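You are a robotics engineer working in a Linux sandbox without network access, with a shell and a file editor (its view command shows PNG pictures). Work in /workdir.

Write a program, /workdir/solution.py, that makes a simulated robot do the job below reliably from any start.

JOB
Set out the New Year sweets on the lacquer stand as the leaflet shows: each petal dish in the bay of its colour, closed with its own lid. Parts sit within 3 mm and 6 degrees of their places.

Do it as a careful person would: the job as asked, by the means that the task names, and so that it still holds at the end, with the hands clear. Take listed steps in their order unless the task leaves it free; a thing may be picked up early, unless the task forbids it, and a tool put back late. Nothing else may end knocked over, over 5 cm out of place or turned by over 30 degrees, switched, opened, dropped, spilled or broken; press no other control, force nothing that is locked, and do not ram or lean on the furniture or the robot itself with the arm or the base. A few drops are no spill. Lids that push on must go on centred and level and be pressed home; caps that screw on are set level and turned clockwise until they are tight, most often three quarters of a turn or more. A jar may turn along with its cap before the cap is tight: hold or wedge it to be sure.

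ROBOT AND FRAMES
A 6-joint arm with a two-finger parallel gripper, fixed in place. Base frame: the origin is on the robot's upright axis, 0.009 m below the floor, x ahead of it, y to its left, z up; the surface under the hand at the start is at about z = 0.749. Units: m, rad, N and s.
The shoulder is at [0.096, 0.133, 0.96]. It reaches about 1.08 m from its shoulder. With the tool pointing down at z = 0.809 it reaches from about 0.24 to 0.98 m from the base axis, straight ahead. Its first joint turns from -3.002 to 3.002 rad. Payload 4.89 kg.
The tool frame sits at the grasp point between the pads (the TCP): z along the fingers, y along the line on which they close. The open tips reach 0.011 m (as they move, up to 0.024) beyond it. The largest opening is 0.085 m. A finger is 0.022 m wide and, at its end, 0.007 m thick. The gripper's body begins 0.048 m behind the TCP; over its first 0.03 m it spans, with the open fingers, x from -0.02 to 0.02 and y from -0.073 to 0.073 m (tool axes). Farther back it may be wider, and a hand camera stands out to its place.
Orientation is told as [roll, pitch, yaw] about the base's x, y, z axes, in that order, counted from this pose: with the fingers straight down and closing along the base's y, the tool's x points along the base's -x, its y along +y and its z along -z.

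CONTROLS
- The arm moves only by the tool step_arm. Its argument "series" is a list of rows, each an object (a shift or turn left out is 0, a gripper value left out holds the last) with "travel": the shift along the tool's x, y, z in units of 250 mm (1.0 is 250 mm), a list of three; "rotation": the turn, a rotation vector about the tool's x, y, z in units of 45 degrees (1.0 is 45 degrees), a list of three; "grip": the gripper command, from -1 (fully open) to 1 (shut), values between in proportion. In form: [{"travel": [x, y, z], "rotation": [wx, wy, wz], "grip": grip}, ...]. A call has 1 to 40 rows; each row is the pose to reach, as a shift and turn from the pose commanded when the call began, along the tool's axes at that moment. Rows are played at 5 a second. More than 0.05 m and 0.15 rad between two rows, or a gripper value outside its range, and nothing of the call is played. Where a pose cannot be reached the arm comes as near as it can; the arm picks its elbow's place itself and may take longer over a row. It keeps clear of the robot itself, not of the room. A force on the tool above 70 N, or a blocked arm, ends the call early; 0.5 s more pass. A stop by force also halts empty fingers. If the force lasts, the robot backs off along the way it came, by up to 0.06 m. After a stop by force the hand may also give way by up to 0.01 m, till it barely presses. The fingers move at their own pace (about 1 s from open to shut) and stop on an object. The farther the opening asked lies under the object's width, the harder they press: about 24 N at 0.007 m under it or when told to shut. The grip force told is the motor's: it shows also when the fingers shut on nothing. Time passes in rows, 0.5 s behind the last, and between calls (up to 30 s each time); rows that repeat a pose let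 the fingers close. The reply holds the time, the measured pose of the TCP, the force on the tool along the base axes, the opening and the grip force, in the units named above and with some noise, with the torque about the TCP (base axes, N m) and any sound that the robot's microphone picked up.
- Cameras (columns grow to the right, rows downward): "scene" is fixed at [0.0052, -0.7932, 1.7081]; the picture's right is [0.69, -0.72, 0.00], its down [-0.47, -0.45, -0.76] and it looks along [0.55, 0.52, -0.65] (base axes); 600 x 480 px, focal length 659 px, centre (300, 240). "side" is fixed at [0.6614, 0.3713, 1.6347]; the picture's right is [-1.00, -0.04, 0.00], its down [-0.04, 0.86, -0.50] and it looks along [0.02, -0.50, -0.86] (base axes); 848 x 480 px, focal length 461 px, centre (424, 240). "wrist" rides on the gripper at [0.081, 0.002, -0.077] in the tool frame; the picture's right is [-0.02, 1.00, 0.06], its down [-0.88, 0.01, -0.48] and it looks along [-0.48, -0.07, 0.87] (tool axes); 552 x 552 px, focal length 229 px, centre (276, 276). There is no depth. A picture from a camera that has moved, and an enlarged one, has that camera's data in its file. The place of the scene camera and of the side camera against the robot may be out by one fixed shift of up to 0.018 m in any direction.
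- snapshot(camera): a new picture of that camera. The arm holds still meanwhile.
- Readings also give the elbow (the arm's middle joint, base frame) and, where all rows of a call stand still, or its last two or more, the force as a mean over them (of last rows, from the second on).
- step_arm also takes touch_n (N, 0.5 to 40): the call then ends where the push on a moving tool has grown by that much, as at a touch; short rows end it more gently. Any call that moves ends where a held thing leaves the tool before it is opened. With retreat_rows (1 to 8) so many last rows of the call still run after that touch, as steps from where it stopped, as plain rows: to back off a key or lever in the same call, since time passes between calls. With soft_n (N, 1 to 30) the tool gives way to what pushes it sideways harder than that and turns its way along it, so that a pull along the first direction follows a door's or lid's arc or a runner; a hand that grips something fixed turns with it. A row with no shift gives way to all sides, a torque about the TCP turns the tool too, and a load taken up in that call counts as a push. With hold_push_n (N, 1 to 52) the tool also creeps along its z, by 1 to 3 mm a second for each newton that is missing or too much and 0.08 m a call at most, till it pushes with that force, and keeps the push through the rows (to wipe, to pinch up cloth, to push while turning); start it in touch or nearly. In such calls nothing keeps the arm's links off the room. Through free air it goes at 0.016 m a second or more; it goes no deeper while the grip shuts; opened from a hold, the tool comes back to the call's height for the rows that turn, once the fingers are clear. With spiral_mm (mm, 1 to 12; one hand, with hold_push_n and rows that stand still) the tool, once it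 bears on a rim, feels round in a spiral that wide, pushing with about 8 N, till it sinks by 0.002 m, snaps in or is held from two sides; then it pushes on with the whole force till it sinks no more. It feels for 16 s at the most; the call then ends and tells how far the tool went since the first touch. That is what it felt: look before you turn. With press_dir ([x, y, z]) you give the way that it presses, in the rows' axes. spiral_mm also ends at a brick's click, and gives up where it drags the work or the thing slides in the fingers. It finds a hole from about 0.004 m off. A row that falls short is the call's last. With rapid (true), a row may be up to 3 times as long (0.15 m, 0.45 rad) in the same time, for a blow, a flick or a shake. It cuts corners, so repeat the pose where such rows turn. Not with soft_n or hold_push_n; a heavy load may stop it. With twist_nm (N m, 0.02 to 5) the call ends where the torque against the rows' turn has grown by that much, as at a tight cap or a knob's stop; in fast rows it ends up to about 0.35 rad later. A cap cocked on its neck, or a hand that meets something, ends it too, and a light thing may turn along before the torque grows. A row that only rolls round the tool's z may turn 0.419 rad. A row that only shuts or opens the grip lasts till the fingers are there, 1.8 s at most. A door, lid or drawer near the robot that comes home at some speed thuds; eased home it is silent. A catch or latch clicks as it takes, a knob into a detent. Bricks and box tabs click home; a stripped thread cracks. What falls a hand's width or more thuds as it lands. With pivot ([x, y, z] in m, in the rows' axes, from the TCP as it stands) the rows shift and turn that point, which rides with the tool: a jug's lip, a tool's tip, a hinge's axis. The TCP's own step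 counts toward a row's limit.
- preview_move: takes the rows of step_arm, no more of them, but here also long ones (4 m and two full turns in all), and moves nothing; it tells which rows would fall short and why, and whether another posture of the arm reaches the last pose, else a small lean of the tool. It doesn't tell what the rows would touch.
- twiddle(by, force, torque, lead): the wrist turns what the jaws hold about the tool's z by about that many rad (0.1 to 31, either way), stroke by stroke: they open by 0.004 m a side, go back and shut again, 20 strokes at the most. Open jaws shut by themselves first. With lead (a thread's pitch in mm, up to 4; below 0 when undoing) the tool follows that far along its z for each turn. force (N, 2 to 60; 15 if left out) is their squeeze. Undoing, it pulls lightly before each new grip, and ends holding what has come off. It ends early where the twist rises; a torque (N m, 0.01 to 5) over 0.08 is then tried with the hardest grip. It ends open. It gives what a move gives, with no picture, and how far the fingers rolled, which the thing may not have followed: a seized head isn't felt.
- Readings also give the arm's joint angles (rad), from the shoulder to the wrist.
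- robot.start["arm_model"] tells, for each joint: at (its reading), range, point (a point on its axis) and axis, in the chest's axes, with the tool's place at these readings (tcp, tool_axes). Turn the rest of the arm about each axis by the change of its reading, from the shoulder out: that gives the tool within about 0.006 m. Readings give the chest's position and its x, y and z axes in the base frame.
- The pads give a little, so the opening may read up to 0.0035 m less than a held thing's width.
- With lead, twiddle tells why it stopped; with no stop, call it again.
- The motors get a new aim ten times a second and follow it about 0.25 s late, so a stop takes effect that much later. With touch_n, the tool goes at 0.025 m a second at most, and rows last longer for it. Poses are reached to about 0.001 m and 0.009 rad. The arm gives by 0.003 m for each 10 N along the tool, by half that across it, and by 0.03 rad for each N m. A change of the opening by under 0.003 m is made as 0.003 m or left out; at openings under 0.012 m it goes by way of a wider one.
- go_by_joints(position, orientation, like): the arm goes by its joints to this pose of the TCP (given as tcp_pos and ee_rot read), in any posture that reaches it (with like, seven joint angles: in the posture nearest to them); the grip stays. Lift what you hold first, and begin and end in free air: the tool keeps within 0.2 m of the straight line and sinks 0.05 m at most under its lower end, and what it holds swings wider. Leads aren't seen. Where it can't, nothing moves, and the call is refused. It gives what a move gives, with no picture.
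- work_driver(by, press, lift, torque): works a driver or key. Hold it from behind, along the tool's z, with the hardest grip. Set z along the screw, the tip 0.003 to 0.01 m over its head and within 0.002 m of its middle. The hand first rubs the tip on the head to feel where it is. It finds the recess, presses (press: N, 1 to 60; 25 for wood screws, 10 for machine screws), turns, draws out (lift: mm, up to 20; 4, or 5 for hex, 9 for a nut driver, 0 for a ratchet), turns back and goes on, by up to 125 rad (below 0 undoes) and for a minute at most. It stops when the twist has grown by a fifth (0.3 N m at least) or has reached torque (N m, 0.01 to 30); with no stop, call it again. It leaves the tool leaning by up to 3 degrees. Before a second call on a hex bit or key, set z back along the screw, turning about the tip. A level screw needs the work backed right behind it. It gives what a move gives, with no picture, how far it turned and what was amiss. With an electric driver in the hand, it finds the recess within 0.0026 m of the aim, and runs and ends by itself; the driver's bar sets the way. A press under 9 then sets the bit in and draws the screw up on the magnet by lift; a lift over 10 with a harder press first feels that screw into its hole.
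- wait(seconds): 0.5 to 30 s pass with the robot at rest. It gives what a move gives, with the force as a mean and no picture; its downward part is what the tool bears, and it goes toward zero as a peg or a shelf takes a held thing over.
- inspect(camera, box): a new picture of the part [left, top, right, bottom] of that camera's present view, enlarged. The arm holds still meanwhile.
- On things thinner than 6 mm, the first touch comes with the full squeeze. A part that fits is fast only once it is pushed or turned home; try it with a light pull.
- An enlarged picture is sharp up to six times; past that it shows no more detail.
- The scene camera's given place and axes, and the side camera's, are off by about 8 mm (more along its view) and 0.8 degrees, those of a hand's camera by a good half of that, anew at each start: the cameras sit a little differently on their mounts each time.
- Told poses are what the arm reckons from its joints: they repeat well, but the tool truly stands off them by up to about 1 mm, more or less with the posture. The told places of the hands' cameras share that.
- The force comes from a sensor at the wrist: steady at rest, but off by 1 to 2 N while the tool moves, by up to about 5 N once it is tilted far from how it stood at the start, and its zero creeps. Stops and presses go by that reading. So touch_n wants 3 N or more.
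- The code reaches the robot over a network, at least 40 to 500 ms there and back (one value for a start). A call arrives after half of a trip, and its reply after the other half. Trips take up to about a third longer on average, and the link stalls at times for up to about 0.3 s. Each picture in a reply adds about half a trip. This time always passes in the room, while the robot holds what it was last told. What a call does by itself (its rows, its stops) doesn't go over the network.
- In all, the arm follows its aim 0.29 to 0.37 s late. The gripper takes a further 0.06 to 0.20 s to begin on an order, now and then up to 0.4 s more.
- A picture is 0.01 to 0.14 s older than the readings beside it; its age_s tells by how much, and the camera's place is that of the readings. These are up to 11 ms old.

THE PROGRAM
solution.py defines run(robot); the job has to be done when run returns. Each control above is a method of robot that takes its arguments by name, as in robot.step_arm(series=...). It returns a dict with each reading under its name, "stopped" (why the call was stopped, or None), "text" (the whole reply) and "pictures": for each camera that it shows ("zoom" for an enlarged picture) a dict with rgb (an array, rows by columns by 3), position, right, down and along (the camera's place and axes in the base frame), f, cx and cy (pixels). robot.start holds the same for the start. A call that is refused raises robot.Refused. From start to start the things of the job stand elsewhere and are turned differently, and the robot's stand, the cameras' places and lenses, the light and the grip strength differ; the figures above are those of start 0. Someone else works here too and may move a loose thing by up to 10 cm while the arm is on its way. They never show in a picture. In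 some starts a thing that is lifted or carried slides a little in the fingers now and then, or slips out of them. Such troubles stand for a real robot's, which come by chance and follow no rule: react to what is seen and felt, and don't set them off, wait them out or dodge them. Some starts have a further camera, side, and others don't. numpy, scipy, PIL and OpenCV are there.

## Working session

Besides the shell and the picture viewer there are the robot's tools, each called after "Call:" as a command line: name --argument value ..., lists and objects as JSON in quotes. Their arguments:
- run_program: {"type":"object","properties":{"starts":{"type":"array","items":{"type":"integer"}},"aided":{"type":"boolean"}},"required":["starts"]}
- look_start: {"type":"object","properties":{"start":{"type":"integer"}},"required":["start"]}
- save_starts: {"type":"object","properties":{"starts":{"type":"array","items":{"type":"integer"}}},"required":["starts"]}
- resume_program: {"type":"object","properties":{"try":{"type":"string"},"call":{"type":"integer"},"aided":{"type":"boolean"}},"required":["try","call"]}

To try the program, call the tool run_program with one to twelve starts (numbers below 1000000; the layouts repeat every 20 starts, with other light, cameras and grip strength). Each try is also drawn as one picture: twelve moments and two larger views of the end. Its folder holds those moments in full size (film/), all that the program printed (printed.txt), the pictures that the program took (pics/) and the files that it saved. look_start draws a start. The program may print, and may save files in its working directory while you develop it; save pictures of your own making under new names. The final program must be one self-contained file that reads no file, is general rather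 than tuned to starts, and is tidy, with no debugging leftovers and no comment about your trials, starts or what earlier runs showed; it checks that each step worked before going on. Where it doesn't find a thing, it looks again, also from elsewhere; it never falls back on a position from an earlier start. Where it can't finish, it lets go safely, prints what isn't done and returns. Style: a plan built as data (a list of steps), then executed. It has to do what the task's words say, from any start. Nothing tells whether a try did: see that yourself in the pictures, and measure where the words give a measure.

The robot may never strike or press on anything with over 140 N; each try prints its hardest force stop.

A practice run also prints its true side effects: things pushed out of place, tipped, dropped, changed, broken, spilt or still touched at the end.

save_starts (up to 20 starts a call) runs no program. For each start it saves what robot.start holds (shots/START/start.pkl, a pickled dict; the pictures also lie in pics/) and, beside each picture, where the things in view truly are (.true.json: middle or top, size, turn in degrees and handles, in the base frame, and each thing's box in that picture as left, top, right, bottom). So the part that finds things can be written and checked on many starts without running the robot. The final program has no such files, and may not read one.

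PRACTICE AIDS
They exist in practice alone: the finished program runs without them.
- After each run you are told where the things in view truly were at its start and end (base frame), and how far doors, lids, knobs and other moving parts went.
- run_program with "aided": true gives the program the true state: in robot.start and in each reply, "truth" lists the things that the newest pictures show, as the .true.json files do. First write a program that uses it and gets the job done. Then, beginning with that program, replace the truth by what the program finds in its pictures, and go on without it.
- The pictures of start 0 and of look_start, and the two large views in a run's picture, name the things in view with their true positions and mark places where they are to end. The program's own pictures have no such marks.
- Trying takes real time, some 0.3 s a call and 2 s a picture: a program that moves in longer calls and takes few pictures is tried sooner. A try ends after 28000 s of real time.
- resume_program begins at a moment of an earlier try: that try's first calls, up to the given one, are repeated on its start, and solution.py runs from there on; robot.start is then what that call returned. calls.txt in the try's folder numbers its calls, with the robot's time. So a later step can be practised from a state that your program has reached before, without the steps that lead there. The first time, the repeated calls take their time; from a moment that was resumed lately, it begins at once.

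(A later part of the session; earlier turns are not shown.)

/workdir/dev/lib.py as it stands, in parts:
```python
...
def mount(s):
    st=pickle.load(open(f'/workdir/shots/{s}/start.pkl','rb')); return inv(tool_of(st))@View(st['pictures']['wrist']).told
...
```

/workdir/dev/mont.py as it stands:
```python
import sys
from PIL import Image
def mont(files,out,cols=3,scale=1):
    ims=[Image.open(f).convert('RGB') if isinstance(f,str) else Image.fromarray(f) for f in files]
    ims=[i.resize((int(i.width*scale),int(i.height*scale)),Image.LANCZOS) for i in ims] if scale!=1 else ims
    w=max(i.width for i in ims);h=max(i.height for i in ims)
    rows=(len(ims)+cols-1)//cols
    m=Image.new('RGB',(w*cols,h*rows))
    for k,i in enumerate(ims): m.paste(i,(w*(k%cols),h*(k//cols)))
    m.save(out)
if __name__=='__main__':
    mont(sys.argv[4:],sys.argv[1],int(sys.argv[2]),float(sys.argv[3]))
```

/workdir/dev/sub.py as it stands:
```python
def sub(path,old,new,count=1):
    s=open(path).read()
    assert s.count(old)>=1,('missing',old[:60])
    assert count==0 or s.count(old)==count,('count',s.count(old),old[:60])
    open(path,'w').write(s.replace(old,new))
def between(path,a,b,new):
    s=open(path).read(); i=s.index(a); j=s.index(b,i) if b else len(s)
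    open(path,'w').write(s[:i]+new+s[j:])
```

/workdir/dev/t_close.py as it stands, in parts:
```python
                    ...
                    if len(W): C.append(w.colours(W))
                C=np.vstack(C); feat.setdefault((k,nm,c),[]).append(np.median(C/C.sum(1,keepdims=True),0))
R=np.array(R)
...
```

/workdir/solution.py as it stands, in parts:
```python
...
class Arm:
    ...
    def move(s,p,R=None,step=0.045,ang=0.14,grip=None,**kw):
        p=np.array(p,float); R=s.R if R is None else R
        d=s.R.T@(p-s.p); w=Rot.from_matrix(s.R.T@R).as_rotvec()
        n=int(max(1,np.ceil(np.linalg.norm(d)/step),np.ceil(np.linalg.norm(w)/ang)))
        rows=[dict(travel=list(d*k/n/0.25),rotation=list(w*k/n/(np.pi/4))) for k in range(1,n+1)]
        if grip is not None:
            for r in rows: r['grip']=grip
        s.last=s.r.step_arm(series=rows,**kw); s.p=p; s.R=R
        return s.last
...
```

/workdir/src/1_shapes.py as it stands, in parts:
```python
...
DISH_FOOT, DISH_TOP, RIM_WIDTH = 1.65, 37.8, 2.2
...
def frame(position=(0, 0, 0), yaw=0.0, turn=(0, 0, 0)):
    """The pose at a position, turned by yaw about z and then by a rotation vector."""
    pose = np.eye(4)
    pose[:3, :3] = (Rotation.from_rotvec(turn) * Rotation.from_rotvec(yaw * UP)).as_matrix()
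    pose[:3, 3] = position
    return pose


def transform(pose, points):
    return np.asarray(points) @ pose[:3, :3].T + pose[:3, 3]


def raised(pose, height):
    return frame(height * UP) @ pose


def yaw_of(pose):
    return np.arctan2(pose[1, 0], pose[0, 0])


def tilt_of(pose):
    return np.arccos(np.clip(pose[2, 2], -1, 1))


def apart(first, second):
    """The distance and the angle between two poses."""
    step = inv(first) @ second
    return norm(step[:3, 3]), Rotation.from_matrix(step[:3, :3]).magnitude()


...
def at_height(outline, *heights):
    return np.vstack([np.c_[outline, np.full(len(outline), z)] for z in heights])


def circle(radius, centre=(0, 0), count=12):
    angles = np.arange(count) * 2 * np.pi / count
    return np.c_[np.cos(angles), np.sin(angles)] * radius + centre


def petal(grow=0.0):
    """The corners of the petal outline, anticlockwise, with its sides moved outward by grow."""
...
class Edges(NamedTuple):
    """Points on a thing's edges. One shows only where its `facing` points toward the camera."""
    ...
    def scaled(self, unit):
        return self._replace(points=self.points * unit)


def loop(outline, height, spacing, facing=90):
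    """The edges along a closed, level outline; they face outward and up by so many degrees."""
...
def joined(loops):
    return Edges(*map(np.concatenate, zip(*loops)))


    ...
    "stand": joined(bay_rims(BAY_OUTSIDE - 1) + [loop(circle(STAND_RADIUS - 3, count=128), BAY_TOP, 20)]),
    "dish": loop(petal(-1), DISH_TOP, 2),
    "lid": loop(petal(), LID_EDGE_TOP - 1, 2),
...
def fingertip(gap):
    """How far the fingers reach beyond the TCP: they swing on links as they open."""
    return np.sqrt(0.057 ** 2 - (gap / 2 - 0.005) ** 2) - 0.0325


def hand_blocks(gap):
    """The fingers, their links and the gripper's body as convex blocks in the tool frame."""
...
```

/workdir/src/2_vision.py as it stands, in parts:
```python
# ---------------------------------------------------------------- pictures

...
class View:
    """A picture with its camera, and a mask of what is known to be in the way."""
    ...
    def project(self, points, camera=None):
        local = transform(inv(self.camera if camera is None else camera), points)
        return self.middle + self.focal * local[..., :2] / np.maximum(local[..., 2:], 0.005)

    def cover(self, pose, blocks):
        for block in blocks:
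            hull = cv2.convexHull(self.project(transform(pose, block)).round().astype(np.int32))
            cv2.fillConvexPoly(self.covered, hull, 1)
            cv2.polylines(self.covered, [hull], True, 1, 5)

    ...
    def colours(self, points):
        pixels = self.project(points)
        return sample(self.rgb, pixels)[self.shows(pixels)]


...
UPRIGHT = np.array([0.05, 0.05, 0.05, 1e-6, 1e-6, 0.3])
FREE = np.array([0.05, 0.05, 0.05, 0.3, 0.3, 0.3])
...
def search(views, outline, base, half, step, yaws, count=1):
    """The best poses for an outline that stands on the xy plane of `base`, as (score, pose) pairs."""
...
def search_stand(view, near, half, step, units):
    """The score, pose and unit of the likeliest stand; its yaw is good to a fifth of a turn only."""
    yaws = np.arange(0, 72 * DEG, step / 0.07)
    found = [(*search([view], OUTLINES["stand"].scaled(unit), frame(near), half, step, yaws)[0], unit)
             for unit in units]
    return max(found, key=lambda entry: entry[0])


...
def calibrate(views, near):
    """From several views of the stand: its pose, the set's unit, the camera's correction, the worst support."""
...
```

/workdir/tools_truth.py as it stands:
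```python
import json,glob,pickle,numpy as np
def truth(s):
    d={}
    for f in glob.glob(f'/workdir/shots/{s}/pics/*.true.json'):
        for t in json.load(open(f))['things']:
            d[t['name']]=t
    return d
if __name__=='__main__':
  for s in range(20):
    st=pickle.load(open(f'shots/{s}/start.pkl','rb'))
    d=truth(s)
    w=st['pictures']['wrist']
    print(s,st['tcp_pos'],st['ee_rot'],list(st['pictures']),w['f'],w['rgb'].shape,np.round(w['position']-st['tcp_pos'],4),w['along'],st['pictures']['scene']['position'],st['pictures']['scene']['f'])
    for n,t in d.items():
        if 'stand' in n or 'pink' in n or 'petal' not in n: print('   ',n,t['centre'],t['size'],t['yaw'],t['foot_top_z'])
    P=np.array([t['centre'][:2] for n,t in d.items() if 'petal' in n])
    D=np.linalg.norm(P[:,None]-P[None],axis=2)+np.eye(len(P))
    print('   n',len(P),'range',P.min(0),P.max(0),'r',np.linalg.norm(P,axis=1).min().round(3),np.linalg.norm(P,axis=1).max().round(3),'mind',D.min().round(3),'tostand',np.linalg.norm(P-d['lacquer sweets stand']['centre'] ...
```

```bash
cd /workdir; PYTHONPATH=dev python3 - <<'E'
from sub import *
sub('src/1_shapes.py','''"dish": loop(petal(-1), DISH_TOP, 2),''','''"dish": joined([loop(petal(0.5), DISH_TOP, 2), loop(petal(-3), DISH_TOP, 2)]),''')
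sub('dev/t_close.py','''                C=np.vstack(C);''','''                if not C: continue
                C=np.vstack(C);''')
E
python3 dev/t_sur.py | grep dish; python3 dev/t_close.py
```

```text
1 dish 0.51/0.54[0,-1] 0.49/0.53[2,-1] 0.48/0.62[1,-1] 0.48/0.60[1,0] 0.46/0.56[1,0] 0.33/0.25x 0.27/0.18x 0.27/0.29o
2 dish 0.48/0.60[0,-0] 0.47/0.55[1,0] 0.46/0.48[2,1] 0.44/0.53[2,2] 0.44/0.50[2,1] 0.30/0.32o 0.30/0.29x 0.28/0.29x
3 dish 0.49/0.60[0,-1] 0.47/0.69[1,1] 0.47/0.59[1,0] 0.46/0.61[2,2] 0.44/0.58[2,1] 0.30/0.32x 0.29/0.41x 0.29/0.24x
4 dish 0.51/0.51[1,-0] 0.46/0.51[1,4] 0.44/0.54[2,-1] 0.42/0.47[6,1] 0.41/0.48[1,-1] 0.38/0.44x 0.30/0.31x 0.29/0.24o
5 dish 0.48/0.60[1,-2] 0.48/0.50[0,0] 0.47/0.64[1,0] 0.46/0.58[1,-3] 0.45/0.52[1,0] 0.29/0.31o 0.28/0.23x 0.26/0.24o
6 dish 0.49/0.56[0,1] 0.47/0.62[0,-0] 0.46/0.60[1,0] 0.46/0.60[0,3] 0.46/0.61[1,0] 0.30/0.29o 0.30/0.31x 0.28/0.33x
7 dish 0.54/0.67[1,-0] 0.50/0.60[2,-1] 0.48/0.69[1,0] 0.48/0.50[3,0] 0.47/0.58[2,-1] 0.33/0.25o 0.31/0.36x 0.27/0.23o
8 dish 0.47/0.54[3,1] 0.46/0.51[0,0] 0.44/0.53[1,1] 0.44/0.58[3,-5] 0.44/0.48[1,4] 0.29/0.23o 0.29/0.23x 0.27/0.32x
9 dish 0.47/0.65[2,-0] 0.47/0.53[1,-1] 0.46/0.51[1,2] 0.45/0.58[2,0] 0.44/0.62[2,0] 0.30/0.26o 0.27/0.27o 0.25/0.26o
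10 dish 0.50/0.55[1,-1] 0.50/0.47[2,1] 0.48/0.47[1,0] 0.48/0.54[1,-1] 0.43/0.54[3,2] 0.28/0.35x 0.28/0.31x 0.27/0.27o
15 dish 0.52/0.63[1,-1] 0.48/0.55[2,-0] 0.46/0.62[2,-0] 0.42/0.57[1,4] 0.42/0.49[0,6] 0.33/0.34x 0.32/0.25o 0.29/0.30x
16 dish 0.56/0.83[0,-0] 0.54/0.71[1,1] 0.51/0.66[1,-0] 0.47/0.69[0,-0] 0.45/0.57[1,-1] 0.27/0.37x 0.26/0.34x 0.25/0.33x
[[ 0.5   0.88  0.91  0.32  0.08  0.01 -1.05  0.05]
 [ 0.53  0.92  0.94  0.39  0.31  0.05 -0.61  0.11]
 [ 0.56  0.97  0.98  0.44  0.68  0.22 -0.2   0.2 ]
 [ 0.59  0.99  0.99  0.51  1.35  0.48  0.18  0.35]
 [ 0.61  1.    1.    0.59  1.82  0.63  0.27  0.52]]
[[ 0.62  0.91  0.91  0.23  0.05  0.   -0.72  0.03]
 [ 0.65  0.94  0.95  0.3   0.26  0.04 -0.33  0.09]
 [ 0.67  0.98  0.98  0.37  0.62  0.21  0.02  0.2 ]
 [ 0.69  0.99  0.99  0.42  1.33  0.49  0.37  0.33]
 [ 0.71  1.    1.    0.47  1.86  0.62  0.61  0.49]]
('rim', 'close', 'blue') [0.188 0.306 0.507] [0.022 0.006 0.025]
('rim', 'close', 'green') [0.262 0.446 0.292] [0.02 0.01 0.02]
('rim', 'close', 'pink') [0.425 0.268 0.307] [0.02  0.009 0.02 ]
('rim', 'close', 'white') [0.342 0.338 0.321] [0.015 0.006 0.015]
('rim', 'close', 'yellow') [0.495 0.4   0.105] [0.023 0.014 0.021]
('rim', 'survey', 'blue') [0.292 0.309 0.398] [0.022 0.009 0.022]
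('rim', 'survey', 'green') [0.336 0.381 0.281] [0.021 0.017 0.021]
('rim', 'survey', 'pink') [0.402 0.294 0.306] [0.016 0.009 0.013]
('rim', 'survey', 'white') [0.348 0.334 0.318] [0.011 0.005 0.01 ]
('rim', 'survey', 'yellow') [0.448 0.375 0.177] [0.025 0.012 0.028]
('top', 'close', 'blue') [0.226 0.301 0.473] [0.018 0.009 0.021]
('top', 'close', 'green') [0.278 0.427 0.298] [0.013 0.009 0.017]
('top', 'close', 'pink') [0.425 0.274 0.302] [0.018 0.007 0.018]
('top', 'close', 'white') [0.342 0.338 0.32 ] [0.016 0.005 0.016]
('top', 'close', 'yellow') [0.479 0.397 0.124] [0.017 0.014 0.017]
('top', 'survey', 'blue') [0.244 0.303 0.453] [0.025 0.01  0.021]
('top', 'survey', 'green') [0.286 0.415 0.297] [0.015 0.015 0.013]
('top', 'survey', 'pink') [0.419 0.281 0.301] [0.017 0.009 0.014]
('top', 'survey', 'white') [0.343 0.337 0.32 ] [0.014 0.007 0.011]
('top', 'survey', 'yellow') [0.462 0.393 0.145] [0.018 0.013 0.017]
('wall', 'close', 'blue') [0.309 0.301 0.389] [0.018 0.007 0.022]
('wall', 'close', 'green') [0.353 0.402 0.245] [0.017 0.005 0.015]
('wall', 'close', 'pink') [0.458 0.275 0.267] [0.019 0.01  0.021]
('wall', 'close', 'white') [0.375 0.335 0.29 ] [0.018 0.007 0.017]
('wall', 'close', 'yellow') [0.504 0.374 0.122] [0.022 0.015 0.021]
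('wall', 'survey', 'blue') [0.265 0.298 0.437] [0.027 0.007 0.024]
('wall', 'survey', 'green') [0.324 0.423 0.253] [0.02  0.017 0.011]
('wall', 'survey', 'pink') [0.46  0.266 0.274] [0.019 0.012 0.017]
('wall', 'survey', 'white') [0.372 0.336 0.292] [0.018 0.008 0.015]
('wall', 'survey', 'yellow') [0.523 0.387 0.089] [0.021 0.017 0.026]
```

```bash
cd /workdir; cat >> src/2_vision.py <<'E'
# Each colour's share of green, and its share of red less that of blue.
COLOURS = {"white": (0.338, 0.02), "blue": (0.30, -0.28), "green": (0.435, -0.02),
           "yellow": (0.40, 0.37), "pink": (0.27, 0.12)}
COLOUR_SPREAD = (0.015, 0.06)
COLOUR_SPOTS = {"bay": loop(petal(-5), DECK_TOP, 3).points,
                "dish": loop(petal(-RIM_WIDTH / 2), DISH_TOP, 3).points,
                "lid": loop(petal(-LID_BEVEL / 2), (LID_EDGE_TOP + LID_TOP) / 2, 3).points}


def colour_misfits(views, points):
    """How unlike each of the COLOURS these points look; all zero where they don't show."""
    rgb = np.vstack([view.colours(points) for view in views]) + 1
    if len(rgb) < 10:
        return np.zeros(len(COLOURS))
    red, green, blue = np.median(rgb / rgb.sum(axis=1, keepdims=True), axis=0)
    return norm((np.array(list(COLOURS.values())) - (green, red - blue)) / COLOUR_SPREAD, axis=1)


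E
cat > src/3_robot.py <<'E'
# ---------------------------------------------------------------- the robot

HAND_DOWN = np.diag([-1.0, 1.0, -1.0, 1.0])
WIDEST = 0.085


class Trouble(Exception):
    """A step did not work as it should."""


class Arm:
    """Moves the tool to poses in the base frame, and tells which poses it can reach."""

    def __init__(self, robot):
        self.robot = robot
        model = robot.start["arm_model"]
        points, axes = np.array(model["point"]), np.array(model["axis"])
        self.base = robot.start["chest position"] + points[0]
        self.length = sum(norm(np.cross(points[b] - points[a], axes[1])) for a, b in ((1, 3), (3, 4)))
        self.side_link = (points[6] - points[0]) @ axes[1]
        self.wrist_link = abs((points[6] - points[5]) @ axes[5])
        self.hand_link = (model["tcp"] - points[5]) @ axes[6]
        self.roll_limit = model["range"][6][1]
        self.read(robot.start)

    def read(self, reply):
        self.pose = frame(reply["tcp_pos"], turn=Rotation.from_euler("xyz", reply["ee_rot"]).as_rotvec()) @ HAND_DOWN
        self.gap = reply["finger_gap"]
        self.force = np.array(reply.get("mean force", reply["wrist_force"]))

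    def polar(self, point):
        """A point's bearing and distance from the first joint."""
        x, y = point[:2] - self.base[:2]
        return np.arctan2(y, x), np.hypot(x, y)

    def posture(self, pose):
        """The reach to spare at a pose, and the angles of the first and of the last joint."""
        along = pose[:3, 2]
        wrist = pose[:3, 3] - self.hand_link * along
        bearing, distance = self.polar(wrist)
        swing = bearing - np.arcsin(min(self.side_link / distance, 1))
        side = np.array([-np.sin(swing), np.cos(swing), 0])
        out = np.cross(along, side) / norm(np.cross(along, side))
        spare = self.length - norm(wrist - self.base - self.side_link * side - self.wrist_link * out)
        return spare, swing, np.arctan2(np.cross(pose[:3, 0], out) @ along, -pose[:3, 0] @ out)

    def reaches(self, pose):
        spare, _, roll = self.posture(pose)
        return spare > 0.008 and abs(roll) < self.roll_limit - 0.2

    def play(self, steps, gap=None, **stops):
        """Plays poses that are given from the tool as it stands. Returns why it stopped early, if it did."""
        grip = {} if gap is None else {"grip": float(np.clip(1 - 2 * gap / WIDEST, -1, 1))}
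        rows = [{"travel": (step[:3, 3] / 0.25).tolist(),
                 "rotation": (Rotation.from_matrix(step[:3, :3]).as_rotvec() / (45 * DEG)).tolist(), **grip}
                for step in steps]
        reply = self.robot.step_arm(series=rows, **stops)
        self.read(reply)
        return reply["stopped"]

    def move(self, target, gap=None):
        """An eased straight move through free air; the hand turns the way round that its joint allows."""
        step = inv(self.pose) @ target
        lean = Rotation.align_vectors(step[:3, 2], UP)[0]
        twist = (lean.inv() * Rotation.from_matrix(step[:3, :3])).as_rotvec()[2]
        _, swing, roll = np.subtract(self.posture(target), self.posture(self.pose))
        twist += 2 * np.pi * round((roll - swing - twist) / (2 * np.pi))
        rows = max(norm(step[:3, 3]) / 0.04, np.hypot(twist, lean.magnitude()) / 0.14)
        share = 1.0 if rows < 21 else 0.5
        speeds = np.r_[1 / 3, 2 / 3, np.ones(max(int(rows * share) - 1, 0)), 2 / 3, 1 / 3, 0]
        stopped = self.play([frame(t * step[:3, 3], t * twist, t * lean.as_rotvec())
                             for t in share * speeds.cumsum() / speeds.sum()], gap)
        if stopped:
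            raise Trouble(f"a move ended early ({stopped})")
        if share < 1:
            self.move(target)

    def feel(self, target, force, stride):
        """A slow straight move, `stride` a row, that ends at a touch. Returns whether it ended early."""
        step = inv(self.pose) @ target
        turn = Rotation.from_matrix(step[:3, :3]).as_rotvec()
        count = int(np.clip(norm(step[:3, 3]) / stride, 2, 40))
        shares = np.arange(1, count + 1) / count
        return bool(self.play([frame(t * step[:3, 3], turn=t * turn) for t in shares], touch_n=force))

    def grip(self, gap):
        self.play([np.eye(4)] * 3, gap)

    def rest(self):
        """Stands still for a moment; returns the mean upward force on the tool."""
        self.read(self.robot.wait(seconds=0.5))
        return self.force[2]


class HandCamera:
    def __init__(self, robot, arm):
        self.robot, self.arm = robot, arm
        self.lens = View(robot.start["pictures"]["wrist"])
        self.mount = inv(arm.pose) @ self.lens.told
        self.correction = np.eye(4)
        self.block = transform(self.mount, box((-0.024, 0.024), (-0.024, 0.024), (-0.035, 0.005)))

    def pose(self):
        return self.arm.pose @ self.mount @ self.correction

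    def tool_in(self, view):
        return view.told @ inv(self.mount)

    def look(self, points=None):
        """A new picture, enlarged to the given points."""
        if points is None:
            picture = self.robot.snapshot(camera="wrist")["pictures"]["wrist"]
        else:
            pixels, size = self.lens.project(points, self.pose()), np.array(self.lens.covered.shape[::-1])
            low = np.clip(pixels.min(axis=0), 0, size - 60)
            high = np.clip(pixels.max(axis=0), low + 60, size)
            picture = self.robot.inspect(camera="wrist", box=[int(v) for v in (*low, *high)])["pictures"]["zoom"]
        view = View(picture, self.correction)
        view.cover(self.tool_in(view), hand_blocks(self.arm.gap))
        return view


E
cat > src/4_job.py <<'E'
# ---------------------------------------------------------------- the job

TABLE_GUESS = 0.749         # only aims the first look; the stand tells the true height
LOOKOUT_HEIGHT = 0.33       # over the table: higher than the leaflet
SURE = 0.72                 # the support from which a fit is believed
FULL_TURN = np.arange(0, 360, 4) * DEG


@dataclass
class Part:
    kind: str
    colour: str
    pose: np.ndarray = None     # where it was last seen
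    lost: bool = True
    seat: np.ndarray = None     # its pose on the stand, once it is seen to sit there

    def __str__(self):
        return f"the {self.colour} {self.kind}"


def outside(corners, points):
    """How far the points lie outside the convex hull of the corners, seen from above."""
    hull = cv2.convexHull(corners[:, :2].astype(np.float32))[:, 0]
    sides = np.roll(hull, -1, axis=0) - hull
    normals = sides[:, ::-1] * [1, -1] / norm(sides, axis=1, keepdims=True)
    return (points[:, :2] @ normals.T - (normals * hull).sum(axis=1))[:, norm(sides, axis=1) > 1e-4].max(axis=1)


class Job:
    def __init__(self, robot):
        self.robot = robot
        self.arm = Arm(robot)
        self.eye = HandCamera(robot, self.arm)
        self.parts = {(kind, colour): Part(kind, colour) for kind in BLOCKS for colour in COLOURS}
        self.table, self.unit = TABLE_GUESS, MM
        self.stand, self.bays = None, {}
        self.known_ground = self.arm.base[None]
        self.held, self.hold = None, None       # the part in the hand, and its pose in the tool frame

    # ---- what is where

    def blocks(self, kind):
        return [block * self.unit for block in BLOCKS[kind]]

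    def edges(self, kind):
        return EDGES[kind].scaled(self.unit)

    def around(self, pose, radius, top=DISH_TOP):
        """Points round a thing, to enlarge a picture to."""
        return transform(pose, at_height(circle(radius, count=16), 0, top) * self.unit)

    def standing(self, but=None):
        """The parts whose place is known, each with its pose."""
        return [(part, part.pose if part.seat is None else self.stand @ part.seat)
                for part in self.parts.values() if not part.lost and part is not self.held and part is not but]

    def goal(self, part):
        """The pose in which a part is to end."""
        if part.kind == "dish":
            return self.stand @ raised(self.bays[part.colour], DECK_TOP * self.unit)
        return self.stand @ raised(self.parts["dish", part.colour].seat, (DISH_TOP - PLUG_TOP) * self.unit)

    def misfits(self, views, kind, pose):
        return colour_misfits(views, transform(pose, COLOUR_SPOTS[kind] * self.unit))

    def colour_of(self, view, kind, pose):
        return list(COLOURS)[self.misfits([view], kind, pose).argmin()]

    # ---- getting about

    def lookout(self, bearing, distance):
        """A high pose from which the camera sees the table at that bearing and distance."""
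        spot = frame(self.arm.base * [1, 1, 0], bearing)
        return spot @ frame((np.clip(distance, 0.4, 0.72), 0, self.table + LOOKOUT_HEIGHT),
                            turn=(0, -8 * DEG if distance > 0.72 else 0, 0)) @ HAND_DOWN

    def aloft(self, pose, load=()):
        """The pose, shifted up or down to where the hand and its load pass over the whole set."""
        tops = [transform(place, np.vstack(self.blocks(part.kind)))[:, 2].max() for part, place in self.standing()]
        top = max(tops + [self.table + (DECK_TOP + DISH_TOP) * self.unit])
        lowest = transform(pose, np.vstack([*hand_blocks(0.01), self.eye.block, *load]))[:, 2].min()
        return raised(pose, top + 0.02 - lowest)

    def load(self):
        return [transform(self.hold, block) for block in self.blocks(self.held.kind)] if self.held else []

    def rise(self):
        clear = self.aloft(self.arm.pose, self.load())
        if clear[2, 3] > self.arm.pose[2, 3] + 0.004:
            self.arm.move(clear)

    def travel(self, pose, gap=None):
        self.rise()
        self.arm.move(pose, gap)

    def overlook(self, point):
        """Goes to a lookout over the point, unless it already lies well in view."""
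        ray = point - self.eye.pose()[:3, 3]
        ahead, aside, down = ray @ self.arm.pose[:3, :3] * [-1, 1, 1]
        if not (down > 0.3 and -0.1 < ahead / down < 0.5 and abs(aside / down) < 0.45):
            self.travel(self.lookout(*self.arm.polar(point)))

    # ---- the stand

    def find_stand(self):
        """Spots the stand in any camera, moving the arm for other views if need be, and measures it."""
        views = [View(picture) for picture in self.robot.start["pictures"].values()]
        self.arm.move(raised(self.arm.pose, max(self.table + LOOKOUT_HEIGHT - self.arm.pose[2, 3], 0)))
        for bearing in (0, 0.6, 1.2, -0.6, -1.2, 0):
            spotted = [search_stand(view, (0.55, 0, self.table), 0.9, 4 * MM, np.arange(0.78, 1.17, 0.03) * MM)
                       for view in views]
            score, pose, _ = max(spotted, key=lambda entry: entry[0])
            if score > 0.28 and self.measure_stand(pose[:3, 3]):
                return
            self.arm.move(self.lookout(bearing, 0.55))
            views = [self.eye.look(), View(self.robot.snapshot(camera="scene")["pictures"]["scene"])]
        raise Trouble("the stand was not found")

    def measure_stand(self, near):
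        """Views the stand from several sides, which also calibrates the camera; names its bays."""
        self.arm.move(self.lookout(*self.arm.polar(near)))
        views = [self.eye.look(self.around(frame(near), STAND_RADIUS + 50))]
        _, pose, unit = search_stand(views[0], near, 0.24, 1.5 * MM, np.arange(0.76, 1.18, 0.015) * MM)
        if best_fit(views, EDGES["stand"].scaled(unit), [pose], UPRIGHT).support < 0.45:
            return False
        bearing, _ = self.arm.polar(pose[:3, 3])
        for roll, pitch, yaw, ahead, aside in ((25, 0, 0, -0.02, -0.12), (0, 0, -100, -0.02, 0), (0, 20, 0, 0.03, 0),
                                               (0, -15, 0, -0.12, 0), (0, 0, 100, -0.02, 0), (-25, 0, 0, -0.02, 0.12)):
            turn = Rotation.from_euler("xyz", (roll * DEG, pitch * DEG, 0)).as_rotvec()
            camera = frame(pose[:3, 3], bearing + yaw * DEG) @ frame((ahead, aside, 0.24), turn=turn)
            self.arm.move(camera @ HAND_DOWN @ frame(-self.eye.mount[:3, 3]))
            self.arm.rest()
            views.append(self.eye.look(self.around(pose, STAND_RADIUS + 15)))
        stand, unit, correction, support = calibrate(views, pose, unit)
        if support < SURE:
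            return False
        self.stand, self.table, self.unit, self.eye.correction = stand, stand[2, 3], unit, correction
        for view in views:
            view.camera = view.told @ correction
        bays = [frame(yaw=angle) @ frame((BAY_RADIUS * unit, 0, 0)) for angle in BAY_ANGLES]
        _, order = linear_sum_assignment(np.array([self.misfits(views, "bay", stand @ bay) for bay in bays]).T)
        self.bays = {colour: bays[index] for colour, index in zip(COLOURS, order)}
        return True

    def fit_stand(self, view, guess):
        """Takes the stand's pose from a picture, if it lies about at the guess."""
        before = view.covered.copy()
        view.cover(self.eye.tool_in(view), self.load())
        for part, pose in self.standing():
            view.cover(pose if part.seat is None else guess @ part.seat, self.blocks(part.kind))
        fit = best_fit([view], self.edges("stand"), [guess], UPRIGHT)
        view.covered = before
        if fit.support > SURE:
            self.stand = fit.pose
        return fit.support > SURE

    def find_stand_again(self):
        """Finds a stand that has been moved; the colours tell which way round it is."""
        def unlikeness(stand):
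            total = 0.0
            for index, (colour, bay) in enumerate(self.bays.items()):
                layers = [("bay", bay)] + [(kind, self.parts[kind, colour].seat) for kind in ("dish", "lid")]
                kind, seat = [layer for layer in layers if layer[1] is not None][-1]
                total += self.misfits([view], kind, stand @ seat)[index]
            return total

        bearing, distance = self.arm.polar(self.stand[:3, 3])
        for swing, out in ((0, 0.1), (0.15, 0.15), (-0.15, 0.05)):
            self.travel(self.lookout(bearing + swing, min(distance + out, 0.72)))
            view = self.eye.look(self.around(self.stand, STAND_RADIUS + 110))
            view.cover(self.eye.tool_in(view), self.load())
            _, pose, _ = search_stand(view, self.stand[:3, 3], 0.3, 1.5 * MM, [self.unit])
            pose = min((pose @ frame(yaw=angle) for angle in BAY_ANGLES), key=unlikeness)
            if self.fit_stand(self.eye.look(self.around(pose, STAND_RADIUS + 5)), pose):
                return
        raise Trouble("the stand is no longer to be seen")

    # ---- finding parts

    def note(self, part, pose):
        part.pose, part.lost, part.seat = pose, False, None
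        self.known_ground = np.vstack([self.known_ground, transform(pose, self.blocks(part.kind)[0])])

    def fit_on_table(self, view, kind, near):
        (_, guess), = search([view], OUTLINES[kind].scaled(self.unit), frame((*near[:2], self.table)),
                             0.08, MM, FULL_TURN)
        return best_fit([view], self.edges(kind), [guess], UPRIGHT)

    def fit_askew(self, view, kind, guess):
        """The fit of a part that may have shifted and tipped a little from the guess."""
        fit = best_fit([view], self.edges(kind), [guess], FREE)
        if fit.support > 0.85:
            return fit
        tips = np.array([-10, 0, 10]) * DEG
        planes = [guess @ frame((0, 0, sink), turn=(roll, pitch, 0))
                  for sink, roll, pitch in product((-0.008, 0, 0.008), tips, tips)]
        found = [search([view], OUTLINES[kind].scaled(self.unit), plane, 0.07, MM, np.arange(-21, 22, 3) * DEG)[0]
                 for plane in planes]
        return best_fit([view], self.edges(kind), [fit.pose] + [pose for _, pose in found], FREE)

    def scan(self, lookouts, middle, half):
        """Looks from these poses for parts on the table, then closely at each likely spot."""
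        views = []
        for pose in lookouts:
            self.travel(pose, WIDEST)
            views.append(self.eye.look())
        spots = []
        for kind in BLOCKS:
            found = search(views, OUTLINES[kind].scaled(self.unit), frame((*middle[:2], self.table)),
                           half, 2 * MM, FULL_TURN, 16)
            spots += [(kind, pose) for score, pose in found
                      if score > 0.3 and apart(pose, self.stand)[0] > STAND_RADIUS * self.unit][:8]
        for kind, pose in sorted(spots, key=lambda spot: -self.arm.polar(spot[1][:3, 3])[0]):
            self.overlook(pose[:3, 3])
            view = self.eye.look(self.around(pose, 60))
            fit = self.fit_on_table(view, kind, pose[:3, 3])
            if fit.support > SURE:
                self.note(self.parts[kind, self.colour_of(view, kind, fit.pose)], fit.pose)

    def survey(self):
        """Finds all parts; where one is missing, it looks again from other places."""
        bearing, _ = self.arm.polar(self.stand[:3, 3])
        for places in ([(0.55, 0.48), (0, 0.48), (-0.55, 0.48), (-0.45, 0.8), (0, 0.8), (0.45, 0.8)],
                       [(0.8, 0.8), (0.9, 0.45), (0.25, 0.62), (-0.25, 0.62), (-0.9, 0.45), (-0.8, 0.8)]):
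            self.scan([self.lookout(bearing + swing, out) for swing, out in places], self.stand[:3, 3], 0.68)
            if not any(part.lost for part in self.parts.values()):
                return

    def find_again(self, part):
        if part.pose is not None:
            bearing, distance = self.arm.polar(part.pose[:3, 3])
            self.scan([self.lookout(bearing + swing, distance) for swing in (-0.12, 0.12)], part.pose[:3, 3], 0.25)
        if part.lost:
            self.survey()
        if part.lost:
            raise Trouble("it is nowhere to be seen")

    # ---- picking

    def opening(self, kind):
        """The width by which a part is held, and the gap at which the fingers pass it."""
        width = 2 * self.unit * (petal()[:, 1].max() if kind == "dish" else KNOB_RADIUS)
        return width, width + 0.014

    def grasps(self, kind):
        """Poses of the tool in a part's frame, each with its cost: across a dish's round end, or on a knob."""
        if kind == "dish":
            middle, lowest, twists = 14, BAY_TOP - DECK_TOP + 6, (-21, 21, 0, -159, 159, 180)
        else:
            middle, lowest, twists = KNOB_X, LID_TOP + 3, range(-150, 181, 30)
        tip = fingertip(self.opening(kind)[0])
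        for twist, lean in product(np.array(twists) * DEG, np.arange(-30, 31, 5) * DEG):
            height = lowest * self.unit + 0.008 * np.cos(lean) + 0.01 * abs(np.sin(lean))
            pads = frame((middle * self.unit, 0, height), twist) @ frame(turn=(0, lean, 0))
            cost = max(abs(twist), 21 * DEG if kind == "dish" else 0) ** 2 / 4 + 12 * abs(lean)
            yield cost, pads @ frame((0, 0, tip - 0.008)) @ HAND_DOWN

    def clearance(self, part, tool):
        """The room between the open hand and everything but the part itself.

        Beyond the ground on which the set was seen, something like the leaflet may slope upward.
        """
        hand = transform(tool, np.vstack([*hand_blocks(self.opening(part.kind)[1]), self.eye.block]))
        stand = self.around(self.stand, STAND_RADIUS + 3, RING_TOP)
        things = [stand] + [transform(pose, block) for other, pose in self.standing(but=part)
                            for block in self.blocks(other.kind)]
        room = [np.maximum(outside(thing, hand), hand[:, 2] - thing[:, 2].max()) for thing in things]
        beyond = outside(np.vstack([self.known_ground, stand]), hand) - 0.01
        room += [hand[:, 2] - self.table, (hand[:, 2] - self.table) * np.cos(60 * DEG) - beyond * np.sin(60 * DEG)]
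        return np.min(room)

    def choose_grasp(self, part):
        """The grasp that is in reach at both ends of the way and leaves the most room."""
        options = []
        for cost, grasp in self.grasps(part.kind):
            ends = [part.pose @ grasp, self.goal(part) @ grasp]
            load = [transform(inv(grasp), block) for block in self.blocks(part.kind)]
            if all(self.arm.reaches(end) and self.arm.reaches(self.aloft(end, load)) for end in ends):
                options.append((cost + sum(max(0.004 - self.clearance(part, end), 0) for end in ends) / (2 * MM), grasp))
        if not options:
            raise Trouble("it is out of reach")
        return min(options, key=lambda option: option[0])[1]

    def sight(self, part):
        """Measures a loose part from where the hand is; returns whether it lay as expected."""
        view = self.eye.look(self.around(part.pose, 58))
        fit = best_fit([view], self.edges(part.kind), [part.pose], UPRIGHT)
        if fit.support < 0.85:
            fit = max(fit, self.fit_on_table(view, part.kind, part.pose[:3, 3]), key=lambda found: found.support)
        if fit.support < SURE or self.colour_of(view, part.kind, fit.pose) != part.colour:
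            part.lost = True
            raise Trouble("it is not where it was")
        distance, angle = apart(part.pose, fit.pose)
        self.note(part, fit.pose)
        return distance < 0.006 and angle < 5 * DEG

    def pick(self, part):
        width, gap = self.opening(part.kind)
        for _ in range(4):
            grasp = self.choose_grasp(part)
            self.travel(self.aloft(part.pose @ grasp), gap)
            if self.sight(part):
                break
        else:
            raise Trouble("it does not stay in one place")
        self.arm.move(part.pose @ raised(grasp, 0.03))
        if self.arm.feel(part.pose @ grasp, 5, 0.004):
            raise Trouble("the fingers met something on the way down")
        if not self.sight(part):
            raise Trouble("it moved as the hand came down")
        if apart(self.arm.pose, part.pose @ grasp)[0] > MM:
            self.arm.feel(part.pose @ grasp, 5, MM)
        self.arm.grip(0)
        if abs(self.arm.gap - width) > 0.005:
            raise Trouble("the fingers did not close on it")
        self.held, self.hold = part, inv(self.arm.pose) @ part.pose
        self.measure_hold()

    def measure_hold(self):
        """Sees how the part lies in the fingers now."""
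        kind = self.held.kind
        view = self.eye.look(transform(self.arm.pose @ self.hold, at_height(petal(10), 0, DISH_TOP) * self.unit))
        tool = self.eye.tool_in(view)
        fit = self.fit_askew(view, kind, tool @ self.hold)
        if fit.support < SURE:
            raise Trouble("it is not to be made out in the fingers")
        self.hold = inv(tool) @ fit.pose

    # ---- placing

    def line_up(self, part, height):
        """Brings the held part to that height over its goal, by pictures of both."""
        for _ in range(6):
            if not self.fit_stand(self.eye.look(self.around(self.goal(part), 110)), self.stand):
                self.find_stand_again()
                self.travel(self.aloft(self.goal(part) @ inv(self.hold), self.load()))
                continue
            self.measure_hold()
            wanted = raised(self.goal(part), height)
            foot = at_height(petal(), 0) * self.unit
            misses = transform(self.arm.pose @ self.hold, foot) - transform(wanted, foot)
            if norm(misses * [1, 1, 0.4], axis=1).max() < 0.6 * MM:
                return
            if misses[:, 2].mean() > 0.01 and norm(misses[:, :2], axis=1).max() > 0.008:
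                self.arm.move(self.aloft(wanted @ inv(self.hold), self.load()))
            self.arm.move(wanted @ inv(self.hold))
        raise Trouble("it could not be lined up")

    def press_home(self, part):
        """Lowers the held part until it bears; returns whether it then lies at its full depth."""
        home = self.goal(part) @ inv(self.hold)
        unloaded = self.arm.rest()
        self.arm.feel(raised(home, -0.004), 6, 1.2 * MM)
        push = self.arm.rest() - unloaded
        return push > 2 and self.arm.pose[2, 3] - home[2, 3] < 1.5 * MM

    def place(self, part):
        depth = (BAY_TOP - DECK_TOP if part.kind == "dish" else PLUG_TOP) * self.unit
        for _ in range(3):
            self.travel(self.aloft(self.goal(part) @ inv(self.hold), self.load()))
            self.line_up(part, depth + 0.005)
            if self.press_home(part):
                self.let_go()
                return
        raise Trouble("it does not go home")

    def let_go(self):
        part, self.held = self.held, None
        self.note(part, self.arm.pose @ self.hold)
        self.arm.grip(self.opening(part.kind)[1])
        self.rise()

    def check_seat(self, part):
        """Sees that a part sits level and at full depth in its place, and notes just how."""
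        part.pose = self.goal(part)
        part.seat = inv(self.stand) @ part.pose
        if not self.fit_stand(self.eye.look(self.around(part.pose, 110)), self.stand):
            self.find_stand_again()
        goal = self.goal(part)
        view = self.eye.look(self.around(goal, 55))
        edges = self.edges(part.kind)
        above_bay = edges.points[:, 2] > DISH_FOOT * self.unit + MM
        fit = best_fit([view], Edges(*(column[above_bay] for column in edges)), [goal], FREE)
        outline = OUTLINES[part.kind].scaled(self.unit).points
        misses = transform(fit.pose, outline) - transform(goal, outline)
        if fit.support < SURE or np.abs(misses).max() > 2 * MM or self.colour_of(view, part.kind, fit.pose) != part.colour:
            self.note(part, fit.pose)
            part.lost = fit.support < SURE
            raise Trouble("it does not sit right")
        shift = transform(fit.pose, outline[0] * UP) - transform(goal, outline[0] * UP)
        part.seat = inv(self.stand) @ frame(goal[:3, 3] + shift * [1, 1, 0], yaw_of(fit.pose))

    def free_hand(self):
        """Leaves the hand empty and clear; a part that it still holds goes back where it came from."""
        part = self.held
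        if part and self.arm.gap > self.opening(part.kind)[0] / 2:
            back = part.pose @ inv(self.hold)
            self.travel(self.aloft(back, self.load()))
            self.arm.feel(raised(back, -0.005), 4, 2 * MM)
            self.let_go()
            return
        if part:
            self.held, part.pose, part.lost = None, self.arm.pose @ self.hold, True
        self.arm.grip(min(self.arm.gap + 0.008, WIDEST))
        self.rise()

    def set_out(self, kind, colour):
        """Brings one part to its place, starting afresh after any mishap."""
        part = self.parts[kind, colour]
        if kind == "lid" and self.parts["dish", colour].seat is None:
            return
        for _ in range(6):
            try:
                if part.lost:
                    self.find_again(part)
                self.pick(part)
                self.place(part)
                self.check_seat(part)
                return
            except Trouble as trouble:
                print(f"Setting out {part}: {trouble}.")
                self.free_hand()

    def withdraw(self):
        self.travel(self.lookout(self.arm.polar(self.arm.pose[:3, 3])[0], 0.45), WIDEST)


def make_plan():
    """The leaflet's steps: the stand, then the five dishes, then the five lids."""
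    return ([(Job.find_stand,), (Job.survey,)]
            + [(Job.set_out, kind, colour) for kind in ("dish", "lid") for colour in COLOURS]
            + [(Job.withdraw,)])


def run(robot):
    job = Job(robot)
    try:
        for step, *details in make_plan():
            step(job, *details)
    except (Trouble, robot.Refused) as trouble:
        print(f"Stopped: {trouble}.")
    undone = [str(part) for part in job.parts.values() if part.seat is None]
    print("Not set out: " + ", ".join(undone) + "." if undone else "All five dishes are set out and closed.")
E
PYTHONPATH=dev python3 - <<'E'
from sub import *
between('src/2_vision.py','def calibrate(','    edges = EDGES["stand"].scaled(unit)','''def calibrate(views, stand, unit):
    """Refines the stand's pose and the unit; also gives the camera's correction and the worst view's support."""
''')
E
cat > dev/hook.py <<'E'


# ---- practice logging
import time as _time
def _r(x,k=1,n=1): return np.round(np.asarray(x,float)*k,n).tolist()
_S={'truth':{},'t':0,'n':0}
class _Spy:
    def __init__(s,r): s._r=r; s.start=r.start; s.Refused=r.Refused; s._see(r.start)
    def _see(s,rep):
        _S['t']=rep.get('t',_S['t'])
        for t in rep.get('truth') or []: _S['truth'][t['name']]=t
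    def __getattr__(s,n):
        def f(**k):
            _S['n']+=1
            rep=getattr(s._r,n)(**k); s._see(rep)
            if rep.get('stopped'): _log('   stopped:',rep['stopped'],rep.get('wrist_force'),rep.get('finger_gap'))
            for l in rep['text'].split('\n'):
                if 'sound' in l or 'heard' in l: _log('   ',l)
            return rep
        return f
def _log(*a): print(f"[{_S['n']} {_S['t']:.0f}s]",*a)
def _wrap(cls,name,after=None,before=None):
    f=getattr(cls,name)
    def g(self,*a,**k):
        if before: before(self,*a)
        r=f(self,*a,**k)
        if after: after(self,r,*a)
        return r
    setattr(cls,name,g)
_bf=best_fit
def best_fit(*a,**k):
    import sys
    r=_bf(*a,**k); who=sys._getframe(1).f_code.co_name
    if who!='calibrate': _log('   fit',who,round(r.support,2),_r(r.pose[:3,3],1e3),'yaw',_r(yaw_of(r.pose)/DEG),'tilt',_r(tilt_of(r.pose)/DEG))
    return r
def _tr(p):
    t=_S['truth'].get(f'{p.colour} petal {p.kind}'); return t and (t['centre'],t['yaw'],t['tilt'])
_wrap(Job,'measure_stand',lambda s,r,*a:_log('stand',r,r and _r(s.stand[:3,3],1e3),'unit',_r(s.unit,1e3,4),_r(s.eye.correction[:3,3],1e3)))
_wrap(Job,'set_out',before=lambda s,*a:_log('==',*a))
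_wrap(Job,'choose_grasp',lambda s,g,p:_log('  grasp twist',_r(yaw_of(g@HAND_DOWN)/DEG,1,0),'lean',_r(tilt_of(g@HAND_DOWN)/DEG,1,0),'room',_r(s.clearance(p,p.pose@g),1e3)))
_wrap(Job,'measure_hold',lambda s,r:_log('  hold',_r(s.hold[:3,3],1e3),_r(Rotation.from_matrix((HAND_DOWN@s.hold)[:3,:3]).as_euler('ZYX'),1/DEG),'gap',s.arm.gap,_tr(s.held)))
def _ph(s,r,p):
    e=inv(s.goal(p))@s.arm.pose@s.hold; _log('  press',r,'err',_r(e[:3,3],1e3,2),_r(Rotation.from_matrix(e[:3,:3]).as_rotvec(),1/DEG,2),'F',_r(s.arm.force))
_wrap(Job,'press_home',_ph,lambda s,p:_ph(s,'before',p))
_wrap(Job,'check_seat',lambda s,r,p:_log('  SEAT',p,_r((inv(s.bays[p.colour])@p.seat)[:2,3],1e3,2),_r(yaw_of(inv(s.bays[p.colour])@p.seat)/DEG),_tr(p)))
_run=run
def run(robot):
    t=_time.process_time(); _run(_Spy(robot)); print('cpu',round(_time.process_time()-t))
E
cat > dev/build.sh <<'E'
cd /workdir; cat src/*.py > solution.py; [ "$1" = dev ] && cat dev/hook.py >> solution.py; python3 -c "import solution"
E
sh dev/build.sh dev
```

```text
(no output)
```

Call:
run_program --starts '[0]' --aided true

```text
start 0: the program ran to its end; ended at 2733 s after 2007 calls; force stops 0; side effects: none; picture: runs/005_start0/film.png
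truly, at the start (base frame, m): lacquer sweets stand middle [0.655, -0.121, 0.762], turned -99.0 degrees; pink petal dish middle [0.415, -0.196, 0.768], turned -49.0 degrees; pink petal lid middle [0.79, -0.375, 0.765], turned -178.0 degrees; yellow petal dish middle [0.643, -0.353, 0.768], turned 42.0 degrees; yellow petal lid middle [0.579, 0.211, 0.765], turned 62.0 degrees; green petal dish middle [0.832, -0.275, 0.768], turned -57.0 degrees; green petal lid middle [0.877, -0.105, 0.765], turned -92.0 degrees; blue petal dish middle [0.809, 0.178, 0.768], turned 143.0 degrees; blue petal lid middle [0.9, 0.088, 0.765], turned -139.0 degrees; white petal dish middle [0.673, 0.098, 0.768], turned 4.0 degrees; white petal lid middle [0.69, -0.481, 0.765], turned 153.0 degrees
truly, at the end (base frame, m): lacquer sweets stand middle [0.655, -0.121, 0.762], turned -99.0 degrees; pink petal dish middle [0.735, -0.133, 0.784], turned -9.0 degrees; pink petal lid middle [0.79, -0.376, 0.765], turned -178.0 degrees; yellow petal dish middle [0.691, -0.049, 0.784], turned 63.0 degrees; yellow petal lid middle [0.579, 0.21, 0.765], turned 60.0 degrees; green petal dish middle [0.598, -0.064, 0.784], turned 135.0 degrees; green petal lid middle [0.879, -0.108, 0.765], turned -92.0 degrees; blue petal dish middle [0.583, -0.158, 0.784], turned -153.0 degrees; blue petal lid middle [0.9, 0.086, 0.765], turned -140.0 degrees; white petal dish middle [0.668, -0.201, 0.784], turned -81.0 degrees; white petal lid middle [0.69, -0.482, 0.765], turned 153.0 degrees
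, 0)
[1977 2679s]   press before err [-0.29, -0.1, 11.48] [-0.2, -0.08, 0.11] F [1.0, -0.3, -0.2]
[1979 2683s]    stopped: stopped in row 12: the force on the tool changed by as much as was asked; the commanded pose now lies on the row's line, as far along as the tool got [1.3, -0.4, 1.3] 0.0156
[1980 2684s]   press False err [0.28, 0.15, -0.12] [-0.2, -0.08, -0.29] F [1.2, -0.2, 1.0]
[1983 2688s]    fit fit_stand 0.94 [655.0, -120.7, 748.9] yaw 62.8 tilt 0.0
[1984 2688s]    fit fit_askew 0.97 [734.9, -133.5, 823.3] yaw -9.3 tilt 0.2
[1984 2688s]   hold [7.6, -0.4, 41.8] [-0.1, -0.0, -0.2] gap 0.0156 ([0.735, -0.134, 0.839], -9.0, 0)
[1986 2690s]    fit fit_stand 0.94 [655.0, -120.9, 748.7] yaw 62.8 tilt 0.0
[1987 2690s]    fit fit_askew 0.97 [734.1, -132.9, 808.1] yaw -9.0 tilt 0.5
[1987 2690s]   hold [7.6, -0.4, 41.8] [-0.1, 0.0, -0.1] gap 0.0156 ([0.735, -0.133, 0.824], -9.0, 0)
[1987 2690s]   press before err [-0.37, 0.31, 11.65] [0.38, 0.18, 0.13] F [0.9, -0.1, 0.1]
[1989 2695s]    stopped: stopped in row 13: the force on the tool changed by as much as was asked; the commanded pose now lies on the row's line, as far along as the tool got [1.1, -0.1, 1.6] 0.0156
[1990 2696s]   press False err [0.15, -0.02, 0.1] [0.15, -0.22, 0.13] F [1.1, -0.2, 1.1]
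[1993 2699s]    fit fit_stand 0.94 [654.9, -120.8, 749.0] yaw 62.8 tilt 0.0
[1994 2699s]    fit fit_askew 0.95 [734.4, -133.3, 823.0] yaw -9.0 tilt 0.5
[1994 2699s]   hold [7.6, -0.4, 41.8] [-0.2, 0.1, -0.2] gap 0.0156 ([0.735, -0.133, 0.839], -9.0, 1)
[1996 2701s]    fit fit_stand 0.93 [655.0, -120.9, 748.9] yaw 62.8 tilt 0.0
[1997 2701s]    fit fit_askew 0.96 [734.7, -133.1, 809.5] yaw -9.0 tilt 0.0
[1997 2701s]   hold [7.7, -0.5, 41.8] [-0.1, 0.1, -0.3] gap 0.0156 ([0.735, -0.133, 0.825], -9.0, 0)
[1997 2701s]   press before err [0.18, 0.21, 12.53] [-0.03, -0.08, 0.13] F [0.7, -0.2, 0.3]
[1999 2706s]    stopped: stopped in row 13: the force on the tool changed by as much as was asked; the commanded pose now lies on the row's line, as far along as the tool got [1.1, -0.2, 1.7] 0.0156
[2000 2707s]   press False err [-0.3, 0.08, -0.07] [0.03, -0.08, 0.13] F [1.0, 0.0, 1.5]
Setting out the pink lid: it does not go home.
[2004 2724s]    stopped: stopped in row 39: the force on the tool changed by as much as was asked; the commanded pose now lies on the row's line, as far along as the tool got [1.2, -0.1, 1.3] 0.0156
Not set out: the white lid, the blue lid, the green lid, the yellow lid, the pink lid.
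cpu 63
```

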